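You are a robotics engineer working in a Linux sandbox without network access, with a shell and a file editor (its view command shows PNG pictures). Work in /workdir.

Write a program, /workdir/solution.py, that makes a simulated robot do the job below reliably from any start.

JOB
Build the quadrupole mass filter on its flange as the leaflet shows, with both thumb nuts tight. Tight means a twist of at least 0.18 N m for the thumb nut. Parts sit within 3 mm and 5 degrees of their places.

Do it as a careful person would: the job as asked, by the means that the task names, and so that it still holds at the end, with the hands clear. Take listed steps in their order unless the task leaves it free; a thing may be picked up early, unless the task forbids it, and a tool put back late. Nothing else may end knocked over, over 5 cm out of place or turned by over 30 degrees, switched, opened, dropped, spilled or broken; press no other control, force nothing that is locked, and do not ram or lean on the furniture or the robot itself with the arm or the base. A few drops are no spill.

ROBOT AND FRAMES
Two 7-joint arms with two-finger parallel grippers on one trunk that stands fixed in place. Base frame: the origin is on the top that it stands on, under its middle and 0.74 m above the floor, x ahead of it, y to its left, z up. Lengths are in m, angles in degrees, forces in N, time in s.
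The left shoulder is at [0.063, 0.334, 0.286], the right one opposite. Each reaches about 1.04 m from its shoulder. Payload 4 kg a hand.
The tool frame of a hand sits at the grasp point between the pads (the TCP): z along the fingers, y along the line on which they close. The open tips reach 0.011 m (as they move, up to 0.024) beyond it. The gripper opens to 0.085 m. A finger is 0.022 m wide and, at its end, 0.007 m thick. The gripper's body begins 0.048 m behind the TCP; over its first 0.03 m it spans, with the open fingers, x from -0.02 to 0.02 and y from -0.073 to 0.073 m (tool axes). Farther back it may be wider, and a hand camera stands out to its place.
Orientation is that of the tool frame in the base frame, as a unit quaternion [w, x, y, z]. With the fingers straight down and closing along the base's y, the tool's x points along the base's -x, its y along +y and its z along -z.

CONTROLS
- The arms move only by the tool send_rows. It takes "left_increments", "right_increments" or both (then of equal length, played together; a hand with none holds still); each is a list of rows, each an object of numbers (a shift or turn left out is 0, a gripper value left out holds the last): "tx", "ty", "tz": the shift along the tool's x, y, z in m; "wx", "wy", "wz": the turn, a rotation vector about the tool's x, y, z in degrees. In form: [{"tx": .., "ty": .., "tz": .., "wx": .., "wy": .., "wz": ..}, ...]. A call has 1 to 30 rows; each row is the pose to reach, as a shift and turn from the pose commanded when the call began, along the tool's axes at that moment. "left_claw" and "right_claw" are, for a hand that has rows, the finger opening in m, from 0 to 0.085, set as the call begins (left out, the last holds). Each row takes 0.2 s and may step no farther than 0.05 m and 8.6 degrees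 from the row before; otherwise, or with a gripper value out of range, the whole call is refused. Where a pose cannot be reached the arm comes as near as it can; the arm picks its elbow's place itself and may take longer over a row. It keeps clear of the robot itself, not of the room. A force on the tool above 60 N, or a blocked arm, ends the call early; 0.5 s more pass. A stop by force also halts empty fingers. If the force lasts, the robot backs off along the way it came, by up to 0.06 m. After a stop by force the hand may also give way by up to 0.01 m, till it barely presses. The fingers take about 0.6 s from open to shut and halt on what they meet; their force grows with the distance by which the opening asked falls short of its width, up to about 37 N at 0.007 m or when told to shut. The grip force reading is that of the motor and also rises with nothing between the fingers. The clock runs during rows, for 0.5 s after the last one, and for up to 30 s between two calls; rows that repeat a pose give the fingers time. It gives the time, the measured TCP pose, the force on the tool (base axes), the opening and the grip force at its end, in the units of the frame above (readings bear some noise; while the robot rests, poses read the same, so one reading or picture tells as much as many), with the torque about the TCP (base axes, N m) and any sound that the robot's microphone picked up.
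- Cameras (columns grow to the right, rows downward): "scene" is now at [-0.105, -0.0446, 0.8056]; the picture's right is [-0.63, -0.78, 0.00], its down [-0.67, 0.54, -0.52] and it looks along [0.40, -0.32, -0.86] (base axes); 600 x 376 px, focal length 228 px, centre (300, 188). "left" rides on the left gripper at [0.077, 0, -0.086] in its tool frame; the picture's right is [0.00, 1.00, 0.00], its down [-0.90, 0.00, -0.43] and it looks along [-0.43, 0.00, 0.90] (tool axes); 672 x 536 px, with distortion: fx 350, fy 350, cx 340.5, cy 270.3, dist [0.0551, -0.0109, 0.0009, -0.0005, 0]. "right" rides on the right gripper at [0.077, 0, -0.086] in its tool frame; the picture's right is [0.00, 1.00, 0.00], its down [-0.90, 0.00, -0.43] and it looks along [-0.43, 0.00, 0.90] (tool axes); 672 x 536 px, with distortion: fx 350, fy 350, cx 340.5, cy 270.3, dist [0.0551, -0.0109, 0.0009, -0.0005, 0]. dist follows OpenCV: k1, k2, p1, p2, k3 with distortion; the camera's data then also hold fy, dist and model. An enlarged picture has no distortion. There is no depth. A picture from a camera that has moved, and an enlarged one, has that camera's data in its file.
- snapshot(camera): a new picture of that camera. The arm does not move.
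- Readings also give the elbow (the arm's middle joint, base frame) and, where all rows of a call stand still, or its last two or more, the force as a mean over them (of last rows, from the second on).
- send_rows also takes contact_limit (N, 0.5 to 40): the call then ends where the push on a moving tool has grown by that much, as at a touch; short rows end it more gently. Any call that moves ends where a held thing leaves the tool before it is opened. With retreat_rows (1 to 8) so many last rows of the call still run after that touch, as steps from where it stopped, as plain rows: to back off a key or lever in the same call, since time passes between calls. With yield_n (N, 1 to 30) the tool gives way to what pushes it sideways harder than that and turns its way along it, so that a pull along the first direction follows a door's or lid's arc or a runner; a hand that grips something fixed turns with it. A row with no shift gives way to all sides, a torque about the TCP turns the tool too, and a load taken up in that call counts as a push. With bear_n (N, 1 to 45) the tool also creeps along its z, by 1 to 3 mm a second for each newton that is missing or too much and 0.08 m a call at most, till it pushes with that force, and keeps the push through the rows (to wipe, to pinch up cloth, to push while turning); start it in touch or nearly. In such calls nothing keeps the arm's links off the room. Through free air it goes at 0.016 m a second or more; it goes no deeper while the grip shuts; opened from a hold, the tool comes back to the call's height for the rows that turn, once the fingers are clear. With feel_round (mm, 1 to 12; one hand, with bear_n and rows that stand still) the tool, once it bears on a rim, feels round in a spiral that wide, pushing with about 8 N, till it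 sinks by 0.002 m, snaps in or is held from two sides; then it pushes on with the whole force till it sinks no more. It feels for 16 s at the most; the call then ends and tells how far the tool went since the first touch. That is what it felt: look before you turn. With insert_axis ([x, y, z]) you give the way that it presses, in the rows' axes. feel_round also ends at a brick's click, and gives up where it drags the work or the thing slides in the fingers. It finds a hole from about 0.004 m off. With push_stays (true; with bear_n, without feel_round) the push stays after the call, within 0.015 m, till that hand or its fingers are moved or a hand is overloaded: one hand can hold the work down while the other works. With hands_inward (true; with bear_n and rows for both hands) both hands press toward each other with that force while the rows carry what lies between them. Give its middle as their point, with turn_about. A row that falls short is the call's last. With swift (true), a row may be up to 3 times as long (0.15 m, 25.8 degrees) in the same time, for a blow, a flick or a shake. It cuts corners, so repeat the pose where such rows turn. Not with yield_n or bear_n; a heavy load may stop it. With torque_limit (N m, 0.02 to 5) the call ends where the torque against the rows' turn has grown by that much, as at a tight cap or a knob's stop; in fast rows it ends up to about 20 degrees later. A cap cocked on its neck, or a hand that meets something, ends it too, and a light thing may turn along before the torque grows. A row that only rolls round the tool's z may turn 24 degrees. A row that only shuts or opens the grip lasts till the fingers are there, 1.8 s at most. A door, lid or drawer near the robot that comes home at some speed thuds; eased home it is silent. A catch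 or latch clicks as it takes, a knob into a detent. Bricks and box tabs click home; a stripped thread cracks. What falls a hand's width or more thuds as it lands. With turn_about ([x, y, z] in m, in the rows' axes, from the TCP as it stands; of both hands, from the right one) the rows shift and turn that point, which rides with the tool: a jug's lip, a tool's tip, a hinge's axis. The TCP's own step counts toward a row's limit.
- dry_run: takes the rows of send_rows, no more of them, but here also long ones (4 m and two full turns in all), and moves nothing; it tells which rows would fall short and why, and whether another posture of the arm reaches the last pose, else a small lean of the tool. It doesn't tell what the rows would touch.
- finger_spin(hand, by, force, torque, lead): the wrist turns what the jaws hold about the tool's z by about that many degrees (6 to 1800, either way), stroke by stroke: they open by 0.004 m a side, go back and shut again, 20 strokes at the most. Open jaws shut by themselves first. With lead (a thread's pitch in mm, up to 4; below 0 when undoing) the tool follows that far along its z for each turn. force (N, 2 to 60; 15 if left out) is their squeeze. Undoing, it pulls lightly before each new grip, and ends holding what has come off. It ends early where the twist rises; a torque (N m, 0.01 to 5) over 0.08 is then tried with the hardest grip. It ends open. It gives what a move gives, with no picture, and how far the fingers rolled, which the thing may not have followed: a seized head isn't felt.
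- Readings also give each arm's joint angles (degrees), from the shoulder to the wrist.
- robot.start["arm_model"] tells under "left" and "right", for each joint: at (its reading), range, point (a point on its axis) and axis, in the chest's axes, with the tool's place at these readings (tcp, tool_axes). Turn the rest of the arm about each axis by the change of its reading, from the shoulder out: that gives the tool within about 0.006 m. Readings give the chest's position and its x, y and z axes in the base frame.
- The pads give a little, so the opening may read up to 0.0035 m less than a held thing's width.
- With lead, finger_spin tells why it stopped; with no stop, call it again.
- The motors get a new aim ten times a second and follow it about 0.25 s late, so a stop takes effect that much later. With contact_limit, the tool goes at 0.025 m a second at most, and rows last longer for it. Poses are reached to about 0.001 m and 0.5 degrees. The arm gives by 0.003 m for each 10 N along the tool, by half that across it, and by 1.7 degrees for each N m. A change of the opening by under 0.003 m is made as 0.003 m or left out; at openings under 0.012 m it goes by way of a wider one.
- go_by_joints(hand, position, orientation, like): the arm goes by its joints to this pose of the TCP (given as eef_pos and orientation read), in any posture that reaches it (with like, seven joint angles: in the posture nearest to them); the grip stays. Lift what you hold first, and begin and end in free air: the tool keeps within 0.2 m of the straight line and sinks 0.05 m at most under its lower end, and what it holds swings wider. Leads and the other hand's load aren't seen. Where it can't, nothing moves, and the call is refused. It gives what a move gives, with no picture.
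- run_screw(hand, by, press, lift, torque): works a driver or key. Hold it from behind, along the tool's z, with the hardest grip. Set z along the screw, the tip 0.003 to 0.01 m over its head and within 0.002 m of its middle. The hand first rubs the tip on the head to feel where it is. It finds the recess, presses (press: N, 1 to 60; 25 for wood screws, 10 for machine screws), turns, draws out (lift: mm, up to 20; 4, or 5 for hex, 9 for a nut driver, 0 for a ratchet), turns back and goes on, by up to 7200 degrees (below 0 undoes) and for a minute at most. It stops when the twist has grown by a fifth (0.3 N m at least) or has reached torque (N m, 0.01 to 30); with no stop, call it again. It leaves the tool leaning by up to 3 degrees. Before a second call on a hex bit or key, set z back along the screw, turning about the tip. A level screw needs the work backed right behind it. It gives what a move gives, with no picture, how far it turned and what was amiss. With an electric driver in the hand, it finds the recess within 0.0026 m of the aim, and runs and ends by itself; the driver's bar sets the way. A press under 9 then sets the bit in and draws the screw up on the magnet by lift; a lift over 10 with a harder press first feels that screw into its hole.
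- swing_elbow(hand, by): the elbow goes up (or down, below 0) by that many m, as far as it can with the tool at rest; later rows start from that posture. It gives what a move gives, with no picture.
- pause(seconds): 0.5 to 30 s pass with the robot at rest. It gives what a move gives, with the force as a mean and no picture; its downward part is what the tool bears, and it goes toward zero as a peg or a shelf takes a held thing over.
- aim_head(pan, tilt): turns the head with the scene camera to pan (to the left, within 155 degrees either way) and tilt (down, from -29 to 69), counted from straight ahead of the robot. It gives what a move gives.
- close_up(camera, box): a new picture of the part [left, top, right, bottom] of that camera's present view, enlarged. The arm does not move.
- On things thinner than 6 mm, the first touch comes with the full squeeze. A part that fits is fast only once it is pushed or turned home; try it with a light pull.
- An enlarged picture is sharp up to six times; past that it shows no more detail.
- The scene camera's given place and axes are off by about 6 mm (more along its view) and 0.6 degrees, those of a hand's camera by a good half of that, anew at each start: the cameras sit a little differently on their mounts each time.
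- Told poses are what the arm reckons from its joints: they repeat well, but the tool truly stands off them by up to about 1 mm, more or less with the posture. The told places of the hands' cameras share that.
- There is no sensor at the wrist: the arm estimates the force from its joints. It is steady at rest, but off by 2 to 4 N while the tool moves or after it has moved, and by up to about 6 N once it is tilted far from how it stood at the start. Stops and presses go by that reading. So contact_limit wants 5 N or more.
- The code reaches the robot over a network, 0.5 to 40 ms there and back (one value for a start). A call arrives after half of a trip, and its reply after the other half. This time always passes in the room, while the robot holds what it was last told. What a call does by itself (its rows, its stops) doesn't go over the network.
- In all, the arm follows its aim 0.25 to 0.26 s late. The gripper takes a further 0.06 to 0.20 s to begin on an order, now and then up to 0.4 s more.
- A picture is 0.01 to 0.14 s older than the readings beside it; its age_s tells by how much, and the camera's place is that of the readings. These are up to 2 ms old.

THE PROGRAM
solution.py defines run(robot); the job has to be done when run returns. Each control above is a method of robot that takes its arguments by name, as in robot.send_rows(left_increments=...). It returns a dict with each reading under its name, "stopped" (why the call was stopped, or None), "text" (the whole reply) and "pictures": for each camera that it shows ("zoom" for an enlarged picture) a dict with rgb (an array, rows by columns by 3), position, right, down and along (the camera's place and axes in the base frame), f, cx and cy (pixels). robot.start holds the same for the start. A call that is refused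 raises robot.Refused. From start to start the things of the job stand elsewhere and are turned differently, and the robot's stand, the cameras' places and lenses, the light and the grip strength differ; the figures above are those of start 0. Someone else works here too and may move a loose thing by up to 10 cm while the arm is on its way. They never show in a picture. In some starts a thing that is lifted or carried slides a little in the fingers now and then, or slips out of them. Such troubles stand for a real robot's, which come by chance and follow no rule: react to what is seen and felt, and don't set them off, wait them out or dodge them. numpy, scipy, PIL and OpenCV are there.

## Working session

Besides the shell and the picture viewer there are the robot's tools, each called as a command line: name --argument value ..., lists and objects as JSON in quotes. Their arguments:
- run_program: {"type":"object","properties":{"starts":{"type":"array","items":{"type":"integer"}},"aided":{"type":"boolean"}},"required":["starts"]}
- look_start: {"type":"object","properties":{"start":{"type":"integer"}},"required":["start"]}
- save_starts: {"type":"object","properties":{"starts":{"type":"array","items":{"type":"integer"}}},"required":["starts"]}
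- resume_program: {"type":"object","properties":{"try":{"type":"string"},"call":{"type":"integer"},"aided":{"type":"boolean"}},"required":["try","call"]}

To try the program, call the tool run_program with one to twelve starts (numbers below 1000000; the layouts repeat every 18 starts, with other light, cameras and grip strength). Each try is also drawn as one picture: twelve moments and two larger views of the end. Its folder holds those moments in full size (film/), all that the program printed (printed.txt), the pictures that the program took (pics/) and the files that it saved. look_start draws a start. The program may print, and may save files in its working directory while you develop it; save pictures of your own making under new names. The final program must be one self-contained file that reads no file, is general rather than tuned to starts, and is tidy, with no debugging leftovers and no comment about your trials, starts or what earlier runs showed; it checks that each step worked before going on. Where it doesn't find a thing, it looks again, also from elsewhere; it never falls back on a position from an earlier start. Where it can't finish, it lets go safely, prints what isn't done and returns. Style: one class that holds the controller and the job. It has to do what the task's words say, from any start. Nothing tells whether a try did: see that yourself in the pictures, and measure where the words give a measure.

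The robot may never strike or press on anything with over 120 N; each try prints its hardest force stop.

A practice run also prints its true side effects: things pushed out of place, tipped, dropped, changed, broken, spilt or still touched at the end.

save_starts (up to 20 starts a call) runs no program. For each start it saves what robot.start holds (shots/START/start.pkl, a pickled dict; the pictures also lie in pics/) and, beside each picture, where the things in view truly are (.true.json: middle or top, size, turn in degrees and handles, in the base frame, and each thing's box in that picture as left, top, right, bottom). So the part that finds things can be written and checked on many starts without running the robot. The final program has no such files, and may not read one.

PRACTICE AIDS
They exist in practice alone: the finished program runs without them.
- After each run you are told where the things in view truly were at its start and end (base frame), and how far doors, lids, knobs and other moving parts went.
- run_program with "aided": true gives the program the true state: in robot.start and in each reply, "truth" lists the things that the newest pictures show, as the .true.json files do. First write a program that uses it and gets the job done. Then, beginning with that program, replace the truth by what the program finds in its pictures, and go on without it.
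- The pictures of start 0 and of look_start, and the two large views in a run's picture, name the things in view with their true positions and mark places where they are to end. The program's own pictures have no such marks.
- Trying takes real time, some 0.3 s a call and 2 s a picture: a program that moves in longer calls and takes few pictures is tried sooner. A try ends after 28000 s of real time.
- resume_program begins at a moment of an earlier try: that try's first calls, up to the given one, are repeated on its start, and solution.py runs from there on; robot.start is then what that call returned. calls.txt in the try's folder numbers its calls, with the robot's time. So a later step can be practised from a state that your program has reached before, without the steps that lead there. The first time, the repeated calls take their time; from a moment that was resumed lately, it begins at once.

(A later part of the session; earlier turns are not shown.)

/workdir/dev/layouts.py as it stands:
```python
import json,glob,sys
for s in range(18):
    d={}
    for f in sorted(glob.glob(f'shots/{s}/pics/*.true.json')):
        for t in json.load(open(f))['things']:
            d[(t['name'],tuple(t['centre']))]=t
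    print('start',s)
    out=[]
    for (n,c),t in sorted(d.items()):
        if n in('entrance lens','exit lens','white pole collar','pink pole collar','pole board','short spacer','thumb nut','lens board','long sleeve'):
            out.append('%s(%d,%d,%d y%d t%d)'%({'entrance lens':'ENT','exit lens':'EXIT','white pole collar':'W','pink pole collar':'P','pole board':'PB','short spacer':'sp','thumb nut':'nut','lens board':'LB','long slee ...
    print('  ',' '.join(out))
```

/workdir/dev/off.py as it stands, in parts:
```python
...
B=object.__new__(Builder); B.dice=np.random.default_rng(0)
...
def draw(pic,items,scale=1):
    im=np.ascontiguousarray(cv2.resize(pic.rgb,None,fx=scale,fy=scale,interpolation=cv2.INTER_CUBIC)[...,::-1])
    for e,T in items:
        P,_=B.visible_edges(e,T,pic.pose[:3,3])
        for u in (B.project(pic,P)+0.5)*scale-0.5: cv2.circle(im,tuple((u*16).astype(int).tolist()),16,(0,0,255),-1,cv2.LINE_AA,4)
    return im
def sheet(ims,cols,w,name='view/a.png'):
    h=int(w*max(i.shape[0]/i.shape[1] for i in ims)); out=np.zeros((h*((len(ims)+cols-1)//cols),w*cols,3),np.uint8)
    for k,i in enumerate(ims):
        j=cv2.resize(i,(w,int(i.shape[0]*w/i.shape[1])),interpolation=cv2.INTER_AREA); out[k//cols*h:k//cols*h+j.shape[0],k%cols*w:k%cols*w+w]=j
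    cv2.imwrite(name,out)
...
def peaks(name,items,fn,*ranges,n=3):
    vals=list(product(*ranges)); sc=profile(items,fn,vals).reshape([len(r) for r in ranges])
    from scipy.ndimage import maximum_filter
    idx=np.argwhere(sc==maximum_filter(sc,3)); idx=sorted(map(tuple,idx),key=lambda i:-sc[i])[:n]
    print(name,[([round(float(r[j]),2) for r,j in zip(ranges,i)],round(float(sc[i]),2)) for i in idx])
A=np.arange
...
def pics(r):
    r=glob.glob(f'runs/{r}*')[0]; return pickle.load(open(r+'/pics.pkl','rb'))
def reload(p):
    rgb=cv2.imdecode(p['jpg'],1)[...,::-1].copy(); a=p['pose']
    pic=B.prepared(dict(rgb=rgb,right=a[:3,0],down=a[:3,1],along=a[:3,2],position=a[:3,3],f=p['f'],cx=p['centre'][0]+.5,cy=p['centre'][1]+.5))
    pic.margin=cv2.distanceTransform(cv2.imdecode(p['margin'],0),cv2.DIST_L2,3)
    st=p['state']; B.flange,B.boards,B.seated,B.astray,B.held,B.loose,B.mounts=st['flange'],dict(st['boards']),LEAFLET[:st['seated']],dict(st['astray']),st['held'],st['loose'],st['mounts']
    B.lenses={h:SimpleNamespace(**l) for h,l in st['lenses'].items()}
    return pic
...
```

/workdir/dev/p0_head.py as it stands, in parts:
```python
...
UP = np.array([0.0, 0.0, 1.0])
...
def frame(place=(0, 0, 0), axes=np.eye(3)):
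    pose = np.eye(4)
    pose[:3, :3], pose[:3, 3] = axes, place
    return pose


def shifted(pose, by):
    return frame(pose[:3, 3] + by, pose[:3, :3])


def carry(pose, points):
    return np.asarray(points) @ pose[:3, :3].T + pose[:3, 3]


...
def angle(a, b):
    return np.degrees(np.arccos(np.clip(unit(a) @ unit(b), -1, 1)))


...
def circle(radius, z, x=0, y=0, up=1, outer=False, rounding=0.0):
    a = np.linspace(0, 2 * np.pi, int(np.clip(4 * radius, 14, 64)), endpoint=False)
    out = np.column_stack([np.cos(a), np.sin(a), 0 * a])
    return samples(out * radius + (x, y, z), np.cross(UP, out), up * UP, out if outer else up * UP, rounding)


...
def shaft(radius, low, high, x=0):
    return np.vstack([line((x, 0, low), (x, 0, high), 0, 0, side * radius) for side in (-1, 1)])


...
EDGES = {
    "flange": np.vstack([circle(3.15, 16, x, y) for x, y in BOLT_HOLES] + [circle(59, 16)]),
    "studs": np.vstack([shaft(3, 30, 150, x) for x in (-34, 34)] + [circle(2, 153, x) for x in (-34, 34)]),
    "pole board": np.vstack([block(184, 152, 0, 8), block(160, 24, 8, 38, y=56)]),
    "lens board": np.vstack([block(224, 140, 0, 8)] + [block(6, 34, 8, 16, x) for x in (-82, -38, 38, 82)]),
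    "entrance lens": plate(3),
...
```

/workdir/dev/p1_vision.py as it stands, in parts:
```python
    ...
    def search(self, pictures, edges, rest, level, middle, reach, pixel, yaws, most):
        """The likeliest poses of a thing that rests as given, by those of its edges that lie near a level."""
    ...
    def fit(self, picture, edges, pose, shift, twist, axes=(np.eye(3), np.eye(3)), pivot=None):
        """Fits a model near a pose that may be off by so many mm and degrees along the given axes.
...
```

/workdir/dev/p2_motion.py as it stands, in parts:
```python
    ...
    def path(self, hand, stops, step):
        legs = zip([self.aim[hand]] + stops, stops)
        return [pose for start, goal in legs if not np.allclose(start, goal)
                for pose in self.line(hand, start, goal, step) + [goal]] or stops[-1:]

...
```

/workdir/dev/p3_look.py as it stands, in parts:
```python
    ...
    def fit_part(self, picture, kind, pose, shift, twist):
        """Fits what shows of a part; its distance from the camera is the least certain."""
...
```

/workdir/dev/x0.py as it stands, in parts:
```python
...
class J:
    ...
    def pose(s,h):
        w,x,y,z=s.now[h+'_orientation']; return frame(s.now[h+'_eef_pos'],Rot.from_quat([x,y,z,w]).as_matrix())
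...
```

```bash
cd /workdir; for r in 0 1 5 6 13 16; do echo == $r; grep -E " tq |tighten|spin " runs/020_start$r/dev.txt | awk '{ if ($3=="tq") printf "%s/%s ", $5, $7*1000; else {printf "\n"; print substr($0,1,130)} }' | grep -v "^$" | grep -v enter; done; python3 dev/layouts.py | head -60
```

```text
== 0
 549.7 #430 spin None [0.3458, -0.1897, 0.1681] [-0.23, -0.12, 0.08]
 601.2 #431 spin None [0.3461, -0.1899, 0.1656] [-0.23, -0.12, 0.04]
 661.7 #432 spin the twist at the wrist rose to the torque asked for [0.3456, -0.1893, 0.1627] [-0.42, 0.15, 0.08]
 771.1 #470 spin None [0.4138, -0.1897, 0.1686] [-0.22, -0.08, 0.11]
 820.9 #471 spin None [0.4132, -0.1891, 0.1664] [-0.22, 0.02, -0.01]
 880.6 #472 spin the twist at the wrist rose to the torque asked for [0.4137, -0.1901, 0.1648] [-0.26, -0.18, 0.13]
0.0/36.4 -0.07/36.4 0.11/36.4 0.18/25.2 0.17/25.2 0.06/25.2 0.18/25.2 0.4/25.2 0.21/25.2 0.21/24.8 0.18/24.4 0.16/24 0.27/24.4 0.16/24.4 0.39/24.4 0.52/24.4 0.33/24.8 0.44/25.2 0.58/25.2 0.2/35.2 0.0/35.2 
 978.8 #502 tighten DONE nut (0.3s)
-0.01/35.2 0.08/35.2 -0.01/35.2 -0.02/25.2 -0.03/25.2 0.22/25.2 0.21/25.2 0.29/25.2 0.33/25.2 0.09/25.2 0.15/24.8 0.25/24 0.45/24.4 0.0/35.2 0.07/35.2 
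 999.1 #521 tighten DONE nut (0.3s)
0.04/35.2 0.01/35.2 
== 1
 569.8 #463 spin None [0.4471, -0.1897, 0.1702] [0.18, -0.1, 0.03]
 621.4 #464 spin None [0.4469, -0.1898, 0.1682] [0.13, -0.04, 0.1]
 681.2 #465 spin it turns too hard, or the strokes slip, at about 0.24 N m [0.4472, -0.1902, 0.167] [0.26, -0.08, -0.03]
 749.4 #466 spin the twist at the wrist rose to the torque asked for [0.4471, -0.1902, 0.167] [0.51, -0.15, 0.1]
 801.1 #507 spin None [0.5147, -0.19, 0.1701] [0.1, -0.28, 0.01]
 850.5 #508 spin None [0.5149, -0.1899, 0.1679] [0.08, -0.22, 0.11]
 909.6 #509 spin the twist at the wrist rose to the torque asked for [0.5149, -0.1902, 0.1668] [0.12, -0.02, -0.01]
0.03/37.3 0.11/34.3 0.12/34.3 0.2/25.1 0.19/25.1 0.23/25.1 0.18/25.1 0.12/24.4 0.32/24.1 0.43/24.4 0.39/24.4 0.36/24.4 0.33/24.8 0.29/25.1 0.09/25.1 0.16/25.1 0.06/24.8 0.23/24.1 0.37/24.8 0.36/25.1 0.17/25.1 0.08/25.1 0.09/24.8 0.1/24.1 0.31/24.8 0.24/25.1 0.12/25.1 -0.07/25.1 -0.09/24.8 -0.06/24.4 0.29/24.4 0.2/25.1 0.2/25.1 0.16/25.1 0.15/24.8 0.1/34.7 0.04/34.7 -0.01/34.7 0.07/34.7 0.06/34.7 0.08/34.7 0.05/24.8 0.02/24.8 0.21/24.4 0.38/24.4 0.27/24.8 0.21/25.1 0.26/25.1 0.12/25.1 -0.03/24.8 0.1/24.1 0.42/24.8 0.17/34.7 -0.05/34.7 
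1043.4 #576 tighten DONE nut (0.8s)
0.08/34.7 0.09/34.7 0.02/34.7 -0.02/25.1 0.02/25.1 0.17/25.1 0.11/24.8 0.1/24.4 0.3/24.1 0.28/24.4 0.31/24.4 0.29/24.4 0.27/25.1 0.2/25.1 0.19/25.1 0.1/24.8 0.12/24.4 0.47/24.4 0.11/35.6 0.11/35.6 
1068.9 #600 tighten DONE nut (0.4s)
0.15/35.6 0.1/35.6 
== 5
 658.8 #511 spin None [0.3458, -0.19, 0.1677] [0.02, -0.19, -0.09]
 710.0 #512 spin None [0.3459, -0.1906, 0.1664] [-0.24, -0.05, 0.11]
 770.2 #513 spin None [0.346, -0.1906, 0.1644] [-0.37, -0.31, 0.18]
 872.1 #551 spin None [0.4136, -0.1899, 0.17] [-0.04, -0.52, 0.03]
 921.8 #552 spin None [0.4136, -0.1898, 0.1679] [0.08, -0.37, 0.06]
 981.9 #553 spin None [0.4136, -0.1902, 0.1662] [-0.02, -0.11, 0.13]
1042.3 #554 spin the twist at the wrist rose to the torque asked for [0.4134, -0.1904, 0.166] [-0.18, -0.43, 0.05]
0.02/37.7 -0.02/34.4 -0.01/34.4 0.06/24.1 0.04/24.1 -0.06/24.1 0.23/24.1 0.16/24.1 0.23/24.1 0.48/24.4 0.24/35.2 0.22/35.5 
1076.4 #576 tighten DONE nut (0.3s)
-0.07/35.5 -0.03/35.5 0.05/35.2 0.04/24.4 0.06/24.4 0.48/24.4 0.16/35.5 0.04/35.5 
1091.8 #588 tighten DONE nut (0.3s)
0.03/35.5 -0.02/35.5 
== 6
 558.5 #444 spin None [0.447, -0.1898, 0.1704] [0.0, 0.08, -0.34]
 608.9 #445 spin None [0.4466, -0.1895, 0.1684] [0.09, -0.17, -0.05]
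 668.6 #446 spin None [0.4465, -0.1894, 0.1668] [0.06, -0.23, -0.23]
 729.6 #447 spin the twist at the wrist rose to the torque asked for [0.4466, -0.1898, 0.1668] [0.1, 0.0, -0.18]
 783.3 #485 spin None [0.5141, -0.1891, 0.171] [-0.12, -0.2, 0.03]
 832.5 #486 spin None [0.5136, -0.1895, 0.1698] [-0.09, -0.3, -0.15]
 891.6 #487 spin None [0.5136, -0.1893, 0.1687] [0.14, 0.1, -0.12]
 950.3 #488 spin the twist at the wrist rose to the torque asked for [0.5136, -0.1893, 0.1686] [-0.21, 0.06, -0.14]
-0.16/37.6 -0.05/34.3 -0.1/34.3 -0.14/24.4 0.07/24.4 -0.07/24.4 0.29/24.4 0.14/24.4 0.23/24.4 0.24/24.4 0.23/24.8 0.24/25.2 0.27/25.2 0.23/25.2 -0.09/24.8 0.34/24.4 0.21/24.8 0.17/25.2 0.19/25.2 0.23/25.2 0.01/24.8 0.23/24 0.4/24.8 0.22/25.2 0.17/25.2 0.0/25.2 0.02/24.8 0.09/24.4 0.26/24.4 0.14/24.8 0.15/25.2 0.1/25.2 0.03/25.2 -0.14/24.4 0.29/24.4 -0.16/35.2 -0.24/35.5 -0.17/35.5 -0.15/35.5 -0.21/35.2 -0.16/35.2 -0.05/24.4 -0.11/24.4 0.25/25.2 0.08/25.2 0.13/25.2 -0.03/25.2 -0.11/24.8 -0.08/24 0.06/24.8 0.19/25.2 0.11/25.2 0.12/25.2 0.02/24.8 0.2/24 0.39/24.4 0.02/35.5 -0.17/35.5 
1032.9 #560 tighten DONE nut (0.8s)
-0.17/35.5 -0.17/35.5 -0.09/35.5 -0.03/25.2 -0.13/25.2 0.15/25.2 0.18/25.2 0.11/25.2 -0.13/24.8 0.08/24 0.16/24.4 0.33/24.4 -0.02/35.5 -0.36/35.5 
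1052.2 #578 tighten DONE nut (0.3s)
-0.36/35.5 0.04/35.5 
== 13
 549.9 #441 spin None [0.3456, -0.1898, 0.1676] [0.35, -0.17, -0.04]
 601.4 #442 spin None [0.3458, -0.1898, 0.1668] [0.33, -0.09, -0.01]
 661.6 #443 spin the twist at the wrist rose to the torque asked for [0.3457, -0.1902, 0.1659] [0.38, 0.07, -0.07]
 737.9 #478 spin None [0.4135, -0.1898, 0.1703] [0.37, -0.04, -0.07]
 787.6 #479 spin None [0.414, -0.1895, 0.1684] [0.12, 0.12, 0.0]
 847.7 #480 spin the twist at the wrist rose to the torque asked for [0.4136, -0.1902, 0.1673] [0.02, -0.01, 0.04]
-0.03/36.9 0.07/34.1 0.12/34.1 0.11/25.1 0.03/25.1 -0.07/24.8 0.07/24.5 0.25/24.5 0.4/24.5 0.26/24.5 0.58/24.8 0.1/34.7 -0.04/34.7 
 908.2 #502 tighten DONE nut (0.3s)
-0.19/34.7 0.01/34.7 0.11/34.7 0.09/25.1 0.06/25.1 0.04/24.5 0.1/23.9 0.34/24.5 0.36/24.5 0.42/24.8 0.31/25.1 0.28/25.1 0.24/25.1 -0.06/24.8 0.09/24.5 0.46/24.5 -0.03/35.7 -0.04/35.7 
 932.5 #524 tighten DONE nut (0.4s)
-0.07/35.7 0.0/35.7 
== 16
 617.6 #482 spin None [0.3461, -0.1899, 0.1692] [-0.03, 0.12, 0.15]
 669.4 #483 spin None [0.346, -0.1896, 0.1676] [-0.02, 0.24, 0.09]
 729.8 #484 spin the twist at the wrist rose to the torque asked for [0.3459, -0.1899, 0.1658] [0.18, 0.27, -0.04]
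 842.0 #521 spin None [0.4135, -0.1908, 0.1703] [0.03, 0.47, 0.0]
 892.0 #522 spin None [0.4134, -0.1904, 0.1683] [0.03, 0.35, 0.15]
 951.8 #523 spin None [0.4138, -0.1901, 0.1679] [-0.08, 0.13, 0.12]
1012.7 #524 spin the twist at the wrist rose to the torque asked for [0.414, -0.1912, 0.1679] [0.03, 0.31, 0.04]
0.08/37.3 0.21/34 0.29/34 0.28/25.2 0.23/25.2 0.14/25.2 0.35/25.2 0.35/25.2 0.4/25.2 0.2/25.2 0.1/24.8 0.34/23.9 0.25/24.5 0.55/24.5 0.56/24.5 0.79/24.5 0.23/35.3 -0.03/35.3 
1051.8 #551 tighten DONE nut (0.3s)
-0.04/35.3 0.09/35.3 0.2/35.3 0.25/24.5 0.3/24.5 0.38/24.5 0.56/24.5 0.39/24.5 0.57/24.5 0.64/24.5 0.26/24.5 0.46/24.8 0.59/25.2 0.47/25.2 0.45/25.2 0.27/24.8 0.34/24.5 0.52/24.5 0.37/25.2 0.38/25.2 0.34/25.2 0.35/24.8 0.32/24.5 0.57/24.5 0.5/24.8 0.46/25.2 0.38/25.2 0.43/25.2 0.14/24.5 0.56/24.5 0.47/24.8 0.4/25.2 0.34/25.2 0.37/25.2 -0.04/24.8 -0.01/35.6 -0.03/35.6 0.09/35.6 0.18/35.6 0.29/35.6 0.17/24.5 0.2/24.5 0.45/24.5 0.64/24.8 0.18/34.7 -0.21/34.7 
1107.6 #605 tighten DONE nut (0.7s)
-0.04/34.7 0.09/34.7 
start 0
   ENT(38,-200,18 y-4 t0) EXIT(43,-124,20 y-4 t0) sl(589,-176,40 y-12 t0) sl(718,-203,40 y-12 t0) P(163,-133,22 y-4 t0) PB(654,-190,19 y-12 t0) sp(620,-224,16 y-159 t0) sp(651,-180,16 y15 t0) nut(584,-210,16 y80 t0) nut(674,-229,16 y-6 t0) W(159,-225,24 y-173 t0)
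start 1
   ENT(155,-205,18 y-14 t0) EXIT(174,-132,20 y-14 t0) sl(672,-192,40 y1 t0) sl(804,-191,40 y1 t0) P(290,-161,22 y-14 t0) sp(815,-235,16 y-69 t0) nut(698,-244,16 y1 t0) nut(780,-243,16 y1 t0) W(239,-246,24 y13 t9)
start 2
   ENT(65,-227,18 y2 t0) EXIT(62,-151,20 y2 t0) sl(583,-221,40 y8 t0) sl(714,-202,40 y8 t0) P(182,-147,22 y2 t0) PB(649,-211,19 y8 t0) sp(656,-244,16 y-93 t0) sp(670,-208,16 y8 t0) nut(600,-258,16 y105 t0) nut(697,-257,16 y8 t0) W(182,-213,24 y175 t0)
start 3
   ENT(56,-231,18 y-2 t0) EXIT(58,-155,20 y-2 t0) sl(587,-198,40 y5 t0) sl(718,-187,40 y5 t0) P(168,-171,22 y176 t0) sp(666,-184,16 y-77 t0) nut(646,-232,16 y32 t0) nut(698,-241,16 y5 t0) W(176,-234,24 y-2 t0)
start 4
   ENT(47,-225,18 y2 t0) EXIT(45,-149,20 y2 t0) sl(589,-180,40 y-8 t0) sl(720,-198,40 y-8 t0) P(165,-146,22 y2 t0) PB(654,-189,19 y-8 t0) sp(648,-217,16 y101 t0) sp(648,-162,16 y80 t0) nut(591,-220,16 y32 t0) nut(688,-246,16 y-8 t0) W(167,-222,24 y2 t0)
start 5
   ENT(34,-205,18 y-8 t0) EXIT(44,-130,20 y-8 t0) sl(584,-197,40 y7 t0) sl(715,-181,40 y7 t0) P(175,-143,22 y-7 t0) sp(600,-167,16 y-142 t0) sp(628,-192,16 y7 t0) nut(606,-251,16 y-178 t0) nut(672,-228,16 y108 t0) W(161,-252,22 y60 t17)
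start 6
   ENT(157,-245,18 y4 t0) EXIT(152,-169,20 y4 t0) sl(709,-243,40 y35 t0) sl(817,-167,40 y35 t0) P(249,-147,22 y-107 t0) sp(717,-203,16 y32 t0) sp(754,-178,16 y-81 t0) nut(760,-253,16 y-143 t0) nut(793,-211,16 y119 t0) W(277,-237,24 y4 t0)
start 7
   ENT(53,-231,18 y9 t0) EXIT(41,-156,20 y9 t0) sl(595,-210,40 y10 t0) sl(725,-187,40 y10 t0) P(159,-137,22 y9 t0) sp(638,-203,16 y10 t0) sp(691,-210,16 y9 t0) nut(607,-254,16 y-45 t0) nut(691,-248,16 y-141 t0) W(185,-221,22 y91 t16)
start 8
   ENT(38,-224,18 y-1 t0) EXIT(40,-148,20 y-1 t0) sl(584,-190,40 y0 t0) sl(716,-190,40 y0 t0) P(160,-150,22 y-1 t0) sp(615,-187,16 y-123 t0) sp(647,-233,16 y156 t0) nut(574,-240,16 y-148 t0) nut(691,-242,16 y0 t0) W(158,-226,24 y-1 t0)
start 9
   ENT(56,-219,18 y5 t0) EXIT(50,-143,20 y5 t0) sl(586,-185,40 y2 t0) sl(718,-180,40 y2 t0) P(169,-133,22 y5 t0) PB(652,-183,19 y2 t0) sp(698,-234,16 y-125 t0) sp(700,-153,16 y118 t0) nut(614,-236,16 y2 t0) nut(658,-240,16 y28 t0) W(162,-217,24 y55 t0)
start 10
   ENT(46,-227,18 y-4 t0) EXIT(51,-152,20 y-4 t0) sl(579,-186,40 y-5 t0) sl(710,-196,40 y-5 t0) P(188,-131,20 y-132 t20) PB(644,-191,19 y-5 t0) sp(642,-257,16 y10 t0) sp(677,-189,16 y-18 t0) nut(574,-232,16 y75 t0) nut(713,-238,16 y-103 t0) W(165,-235,24 y-4 t0)
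start 11
   ENT(149,-206,18 y-10 t0) EXIT(162,-131,20 y-10 t0) sl(684,-178,40 y-10 t0) sl(814,-201,40 y-10 t0) P(280,-152,22 y-10 t0) sp(727,-185,16 y-10 t0) sp(770,-193,16 y-10 t0) nut(688,-242,16 y-55 t0) nut(757,-257,16 y-122 t0) W(236,-250,22 y-52 t26)
start 12
   ENT(44,-216,18 y-2 t0) EXIT(46,-140,20 y-2 t0) sl(581,-180,40 y-6 t0) sl(712,-195,40 y-6 t0) P(177,-124,22 y-172 t0) PB(647,-188,19 y-6 t0) sp(641,-158,16 y9 t0) sp(683,-193,16 y-44 t0) nut(600,-235,16 y-6 t0) nut(681,-244,16 y-6 t0) W(151,-251,21 y-86 t18)
start 13
   ENT(49,-235,18 y0 t0) EXIT(49,-159,20 y0 t0) sl(584,-184,40 y3 t0) sl(716,-176,40 y3 t0) P(169,-159,22 y0 t0) sp(656,-227,16 y45 t0) sp(659,-184,16 y70 t0) nut(613,-234,16 y3 t0) nut(694,-230,16 y3 t0) W(177,-256,22 y54 t11)
start 14
   ENT(53,-210,18 y-7 t0) EXIT(63,-135,20 y-7 t0) sl(578,-183,40 y-2 t0) sl(710,-187,40 y-2 t0) P(161,-123,21 y-86 t19) PB(644,-185,19 y-2 t0) sp(591,-156,16 y-78 t0) sp(621,-165,16 y44 t0) nut(622,-223,16 y-61 t0) nut(695,-257,16 y42 t0) W(189,-239,24 y42 t0)
start 15
   ENT(49,-217,18 y-8 t0) EXIT(59,-141,20 y-8 t0) sl(585,-192,40 y3 t0) sl(717,-185,40 y3 t0) P(166,-174,22 y172 t0) PB(651,-188,19 y3 t0) sp(633,-205,16 y96 t0) sp(647,-257,16 y120 t0) nut(578,-230,16 y-126 t0) nut(694,-238,16 y3 t0) W(168,-233,24 y-8 t0)
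start 16
   ENT(45,-209,18 y4 t0) EXIT(39,-134,20 y4 t0) sl(585,-193,40 y1 t0) sl(717,-191,40 y1 t0) P(159,-125,22 y4 t0) PB(651,-192,19 y1 t0) sp(655,-251,16 y149 t0) sp(691,-221,16 y-64 t0) nut(606,-248,16 y-35 t0) nut(629,-193,16 y13 t0) W(165,-200,24 y4 t0)
start 17
   ENT(50,-228,18 y0 t0) EXIT(50,-152,20 y0 t0) sl(572,-199,40 y-9 t0) sl(702,-220,40 y-9 t0) P(170,-152,22 y0 t0) sp(659,-213,16 y-9 t0) nut(589,-254,16 y-9 t0) nut(652,-244,16 y79 t0) W(191,-261,22 y37 t27)
```

```bash
cd /workdir; grep -n -B8 -A32 "did not shut" runs/020_start1/dev.txt | cut -c1-260; grep -h -E "measure_flange" runs/020_start16/dev.txt | tail -4 | cut -c1-120;  grep -h -E "measure_flange" runs/020_start1/dev.txt | tail -4 | cut -c1-120
```

```text
117- 406.8 #329 play MISS right stopped in row 5 (right hand): the force on the to off [ 0.2 -0.2  5.8] F [-0.4, -0.7, -1.1] J [10.6, 17.1, -12.9, 117.6, 10.2, 34.0, -15.3] (0.0s)
118- 411.6 #332 check_grip pic86 sup 0.86 0.85 in flange [-34.2   0.1 129.8] y-165.0 t0.4 ERR [ 1.6 -0.1  0.6] tt0 (0.2s)
119- 413.1 #333 let_go at 120.2 F [0.8, -1.6, 0.3]
120- 418.6 #338 measure_flange True [ 481.3 -189.6    0.4] y0.1 t0.0 pic87 sup 0.76 (0.2s)
121- 418.6 #339 inspect spacer [-33.8   0.3 119.4] y-0.0 t0.0 pic88 sup 0.72 ERR [ 1.5 -0.4  0.2] tt0 (0.3s)
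122- 418.6 #339 install DONE spacer (3.9s)
123- 421.6 #342 survey pic89 at [ 740.  -191.3   30. ] boards ['l', 'p']: nut [ 780 -242   10] t0 m0.90; spac [ 770 -200    8] t0 m0.90; nut [ 699 -244   10] t0 m0.81 (1.4s)
124- 426.5 #345 approach right spacer [ 770.7 -200.5    9. ] y-0.0 t0.2 lean 12 hold [0. 0. 7.] open 26 pic90 sup 0.97 ERR [ 1.7 -0.5  0.5] tt0 (1.1s)
125: 431.9 #349 RAISE in take RuntimeError('the fingers did not shut on the spacer')
126- 434.8 #353 survey pic91 at [ 739.7 -191.3   30. ] boards ['l', 'p']: spac [ 803 -172    8] t0 m0.97; nut [ 780 -241   10] t0 m0.88; nut [ 699 -243   10] t0 m0.83 (1.4s)
127- 434.8 #353 RAISE in approach RuntimeError('there is no way to take the spacer')
128- 443.2 #357 survey pic92 at [ 738.9 -190.2   30. ] boards ['l', 'p']: spac [ 803 -171    8] t0 m0.95; nut [ 780 -242   10] t0 m0.93; nut [ 699 -243    9] t0 m0.81 (1.2s)
129- 443.2 #357 RAISE in approach RuntimeError('there is no way to take the spacer')
130- 453.0 #362 survey pic93 at [ 739.2 -189.8   30. ] boards ['l', 'p']: spac [ 803 -171    8] t0 m0.98; nut [ 780 -241   10] t0 m0.95; nut [ 699 -243   10] t0 m0.85 (1.2s)
131- 453.0 #362 RAISE in approach RuntimeError('there is no way to take the spacer')
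132- 456.8 #364 in_reach NO right [ 700.7 -256.4  256.6] y124.0 t162.7 (0.0s)
133- 456.8 #365 in_reach NO right [ 700.7 -256.4  256.6] y124.0 t162.7 (0.0s)
134- 456.8 #366 in_reach NO right [ 700.7 -256.4  256.6] y124.0 t162.7 (0.0s)
135- 456.8 #367 in_reach NO right [ 655.7 -266.   241. ] y124.3 t152.0 (0.0s)
136- 456.8 #368 in_reach NO right [ 655.7 -266.   241. ] y124.3 t152.0 (0.0s)
137- 456.8 #369 in_reach NO right [ 655.7 -266.   241. ] y124.3 t152.0 (0.0s)
138- 466.1 #375 survey pic94 at [ 739.3 -189.9   30. ] boards ['l', 'p']: nut [ 779 -241    7] t1 m1.00; nut [ 697 -242    8] t1 m0.98; spac [ 801 -171    7] t0 m0.91 (1.3s)
139- 478.6 #381 approach right spacer [ 803.  -172.2    9.3] y0.0 t0.3 lean 24 hold [0. 0. 7.] open 26 pic95 sup 0.89 ERR [ 0.9 -0.2  0.8] tt0 (1.7s)
140- 482.6 #384 take w 13.2 (0.0s)
141- 490.2 #388 measure_flange True [ 481.6 -189.2    0.6] y0.1 t0.0 pic96 sup 0.79 (0.1s)
142- 492.1 #391 check_grip pic97 sup 0.89 0.93 0.93 in flange [ 33.7  -0.4 162.4] y-180.0 t0.3 ERR [1.4 0.4 1.5] tt0 (0.2s)
143- 495.8 #394 check_grip pic98 sup 0.88 0.85 in flange [ 33.2   0.1 147.1] y-179.9 t0.3 ERR [ 0.8 -0.2  1.2] tt0 (0.2s)
144- 495.8 #394 enter spin 180 release 122.0 (0.4s)
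145- 499.4 #397 check_grip pic99 sup 0.85 0.71 in flange [ 34.2  -0.3 129.2] y179.6 t0.3 ERR [0.8 0.5 1.2] tt0 (0.2s)
146- 500.6 #398 let_go at 121.6 F [0.8, -0.3, 0.0]
147- 506.1 #403 measure_flange True [ 481.1 -189.5    0.4] y0.1 t0.0 pic100 sup 0.76 (0.1s)
148- 506.1 #404 inspect spacer [ 34.2   0.2 119.7] y-0.0 t0.0 pic101 sup 0.71 ERR [ 1.2 -0.3  0.7] tt0 (0.3s)
149- 506.1 #404 install DONE spacer (15.1s)
150- 509.7 #407 survey pic102 at [ 220.8 -192.7   30. ] boards ['l', 'p']: exit [ 174 -130   16] t3 m1.13 (1.3s)
151- 513.7 #410 approach right exit lens [ 174.1 -130.6   15.4] y165.7 t0.7 lean 0 hold [ 0.   0.  -1.5] open 52 pic103 sup 0.77 ERR [ 0.2  1.4 -1.1] tt0 (0.3s)
152- 518.8 #413 take w 39.9 (0.0s)
153- 524.7 #417 measure_flange True [ 480.9 -189.6    0.5] y0.1 t0.0 pic104 sup 0.88 (0.1s)
154- 526.1 #420 check_grip pic105 sup 0.79 0.80 in flange [ -1.5   0.6 163.8] y-179.4 t0.3 ERR [ 0.4 -0.1 -0.2] tt1 (0.2s)
155- 529.6 #423 check_grip pic106 sup 0.79 0.78 in flange [  0.6   0.2 146.7] y-179.9 t0.3 ERR [ 0.4  0.6 -0.3] tt0 (0.2s)
156- 529.6 #423 enter spin 180 release 135.0 (0.4s)
157- 531.0 #424 let_go at 135.1 F [-0.9, -0.6, 0.2]
1029.6 #528 measure_flange True [ 379.9 -190.     0. ] y-0.1 t0.0 pic136 sup 0.85 (0.2s)
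1030.8 #532 measure_flange True [ 379.9 -190.     0. ] y-0.1 t0.0 pic138 sup 0.87 (0.1s)
1054.5 #554 measure_flange True [ 379.9 -190.     0.1] y-0.1 t0.0 pic140 sup 0.84 (0.2s)
1095.1 #595 measure_flange True [ 379.9 -190.1    0.1] y-0.3 t0.0 pic142 sup 0.89 (0.1s)
 981.7 #513 measure_flange True [ 481.3 -189.5    0.4] y0.3 t0.0 pic128 sup 0.82 (0.1s)
 982.9 #517 measure_flange True [ 481.3 -189.4    0.4] y0.3 t0.0 pic130 sup 0.86 (0.2s)
1024.5 #559 measure_flange True [ 481.1 -189.5    0.3] y0.2 t0.0 pic132 sup 0.87 (0.2s)
1046.4 #579 measure_flange True [ 481.3 -189.7    0.5] y0.2 t0.0 pic134 sup 0.86 (0.2s)
```

```bash
cd /workdir; cat > /tmp/n.py <<'E'
import sys; sys.path.insert(0,'dev')
from off import *
items=[];ims=[]
for r in (0,1,5,6,13,16):
    P=pics(f'020_start{r}'); 
    import re
    for l in open(glob.glob(f'runs/020_start{r}')[0]+'/dev.txt'):
        if 'approach' in l and ' nut ' in l and 'ERR' in l:
            n=int(re.search(r'pic(\d+)',l).group(1)); p=P[n]; pic=reload(p); T=p['fits'][-1][2]
            sight=T[:3,3]-pic.pose[:3,3]; T=shifted(frame(T[:3,3]),0*UP); top=carry(T,.015*UP); s=top-pic.pose[:3,3]; top=top+s*(.023-top[2])/s[2]; T=frame(top-.015*UP)
            items.append((pic,T)); ims.append(draw(pic,[(EDGES['nut'],T)]))
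            if len(ims)==1: ims.append(draw(pic,[]))
sheet(ims[:6],3,560)
peaks('top',items,lambda r,z:circle(r,z),A(11,13.6,.1),A(13,16.1,.5),n=4)
peaks('bore',items,lambda r,z:circle(r,z),A(2.5,4.6,.1),A(13,16.1,.5),n=4)
peaks('low',items,lambda r,z:circle(r,z,up=-1,outer=True),A(12,13.3,.1),A(0,8,.5),n=4)
E
python3 /tmp/n.py
```

```text
top [([12.7, 14.5], 0.39), ([12.9, 14.0], 0.39), ([12.4, 15.0], 0.37), ([11.6, 13.0], 0.07)]
bore [([3.3, 14.0], 0.4), ([3.8, 15.0], 0.36), ([3.0, 15.0], 0.23), ([2.8, 15.5], 0.21)]
low [([13.0, 5.5], 0.25), ([12.6, 4.0], 0.21), ([12.3, 3.5], 0.19), ([12.1, 3.0], 0.19)]
```

View /workdir/view/a.png

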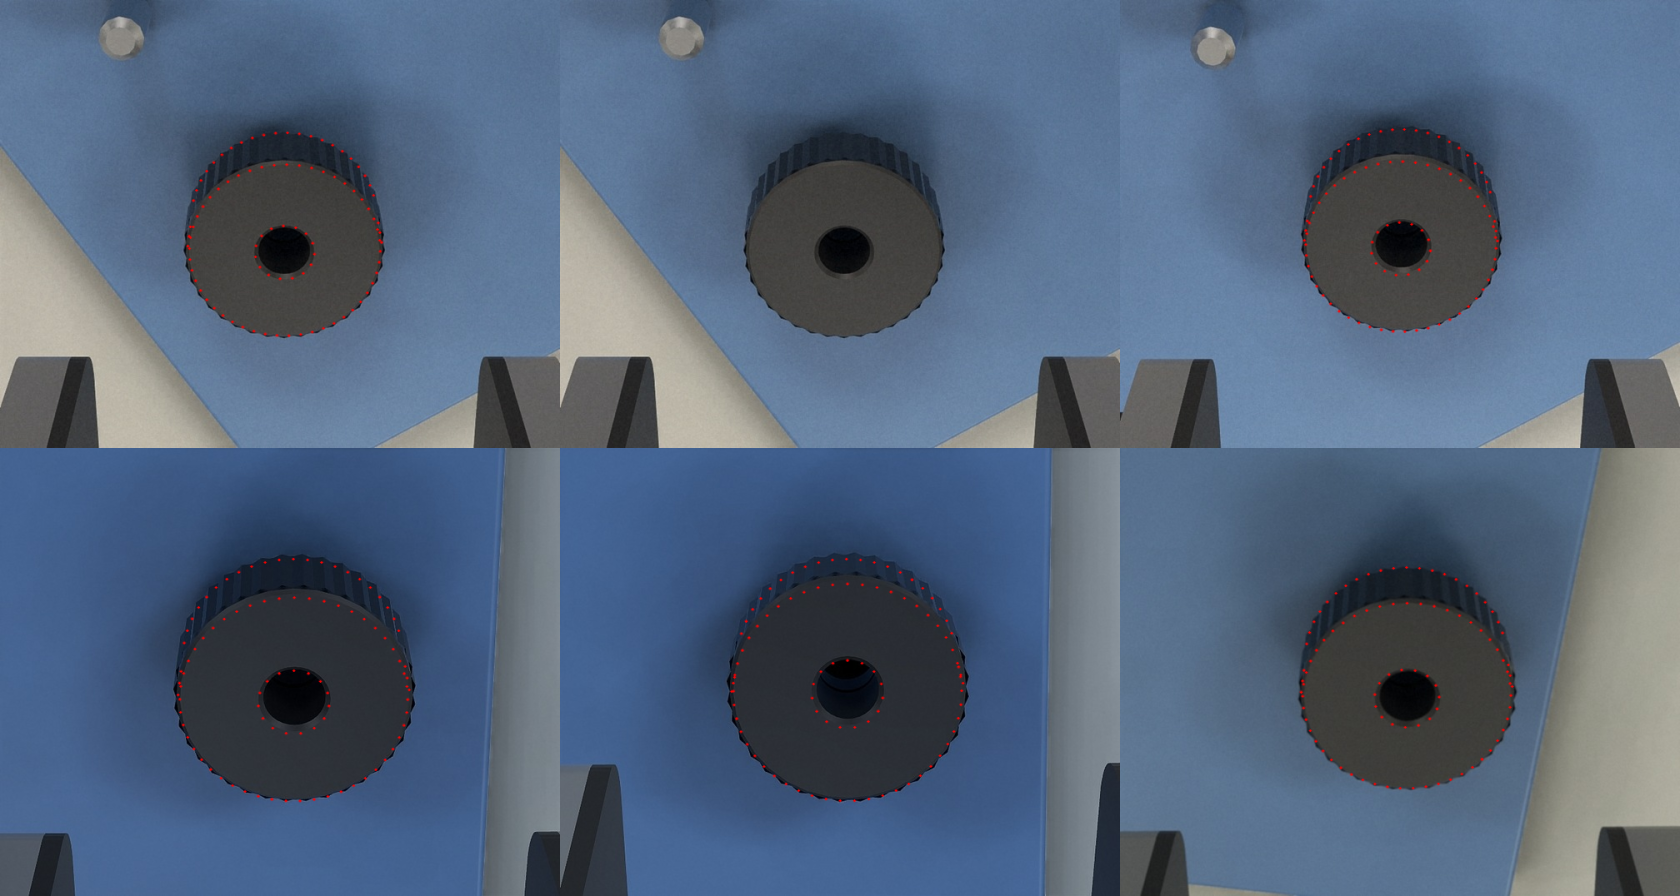

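```bash
cd /workdir; cat > /tmp/n.py <<'E'
import sys,re; sys.path.insert(0,'dev')
from off import *
old=EDGES['nut']
def model(a,b,c,d): return np.vstack([circle(a, 15,up=-1,outer=True), circle(b,14.2,outer=True,rounding=.01), circle(3.85, 15), circle(c, d, up=-1, outer=True), circle(3.85, 0, up=-1), shaft(b, 5, 14)])
cases=[]
for r in (0,1,5,6,13,16):
    P=pics(f'020_start{r}')
    for l in open(glob.glob(f'runs/020_start{r}')[0]+'/dev.txt'):
        if 'approach' in l and ' nut ' in l and 'ERR' in l: k='A'
        elif 'inspect nut' in l and 'ERR' in l: k='I'
        else: continue
        n=int(re.search(r'pic(\d+)',l).group(1)); cases.append((k,P[n]))
        if k=='A':
            for m in (n+2,n+3): 
                if P[m]['state']['held']: cases.append(('G',P[m]))
for name,e in (('old',old),('new',model(12.4,12.8,12.8,5)),('new2',model(12.5,12.75,12.75,4.7)),('new3',model(12.3,12.85,12.85,5.2))):
    out={'A':[],'I':[],'G':[]}; EDGES['nut']=e
    for k,p in cases:
        pic=reload(p); T=max(p['fits'],key=lambda f:f[1])[2]
        if k=='A': f=B.fit_part(pic,'nut',T,1.5,2); out[k].append([f.pose[2,3]*1e3-8,f.support,angle(f.pose[:3,2],UP)])
        elif k=='I':
            f=B.fit(pic,e,T,(.4,.4,1.2),(.3,.3,.15)); z=(inv(B.flange)@f.pose)[2,3]*1e3
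            out[k].append([z-(137 if z<139.5 else 143.3),f.support,angle(f.pose[:3,2],UP)])
        else:
            t=p['tool']; f=B.fit(pic,e,T,(1,.3,1),(.6,1,.6),(t[:3,:3],t[:3,:3])); out[k].append([(f.pose[2,3]-T[2,3])*1e3,f.support,angle(f.pose[:3,2],T[:3,2])])
    print(name,{k:(np.mean(v,0),np.std(v,0)) for k,v in out.items()})
E
python3 /tmp/n.py
```

```text
old {'A': (array([2.95, 0.75, 1.41]), array([1.46, 0.04, 0.85])), 'I': (array([0.01, 0.78, 0.06]), array([0.68, 0.05, 0.03])), 'G': (array([-0.05,  0.83,  0.04]), array([0.05, 0.02, 0.03]))}
new {'A': (array([1.83, 0.77, 1.47]), array([0.92, 0.04, 1.04])), 'I': (array([0.03, 0.79, 0.06]), array([0.65, 0.04, 0.04])), 'G': (array([-0.01,  0.83,  0.17]), array([0.29, 0.02, 0.06]))}
new2 {'A': (array([1.98, 0.77, 1.47]), array([0.84, 0.03, 0.7 ])), 'I': (array([0.06, 0.75, 0.06]), array([0.66, 0.03, 0.02])), 'G': (array([-0.09,  0.8 ,  0.14]), array([0.27, 0.02, 0.08]))}
new3 {'A': (array([1.61, 0.76, 1.68]), array([0.93, 0.06, 1.3 ])), 'I': (array([0.05, 0.8 , 0.08]), array([0.64, 0.04, 0.05])), 'G': (array([0.01, 0.83, 0.33]), array([0.31, 0.04, 0.11]))}
```

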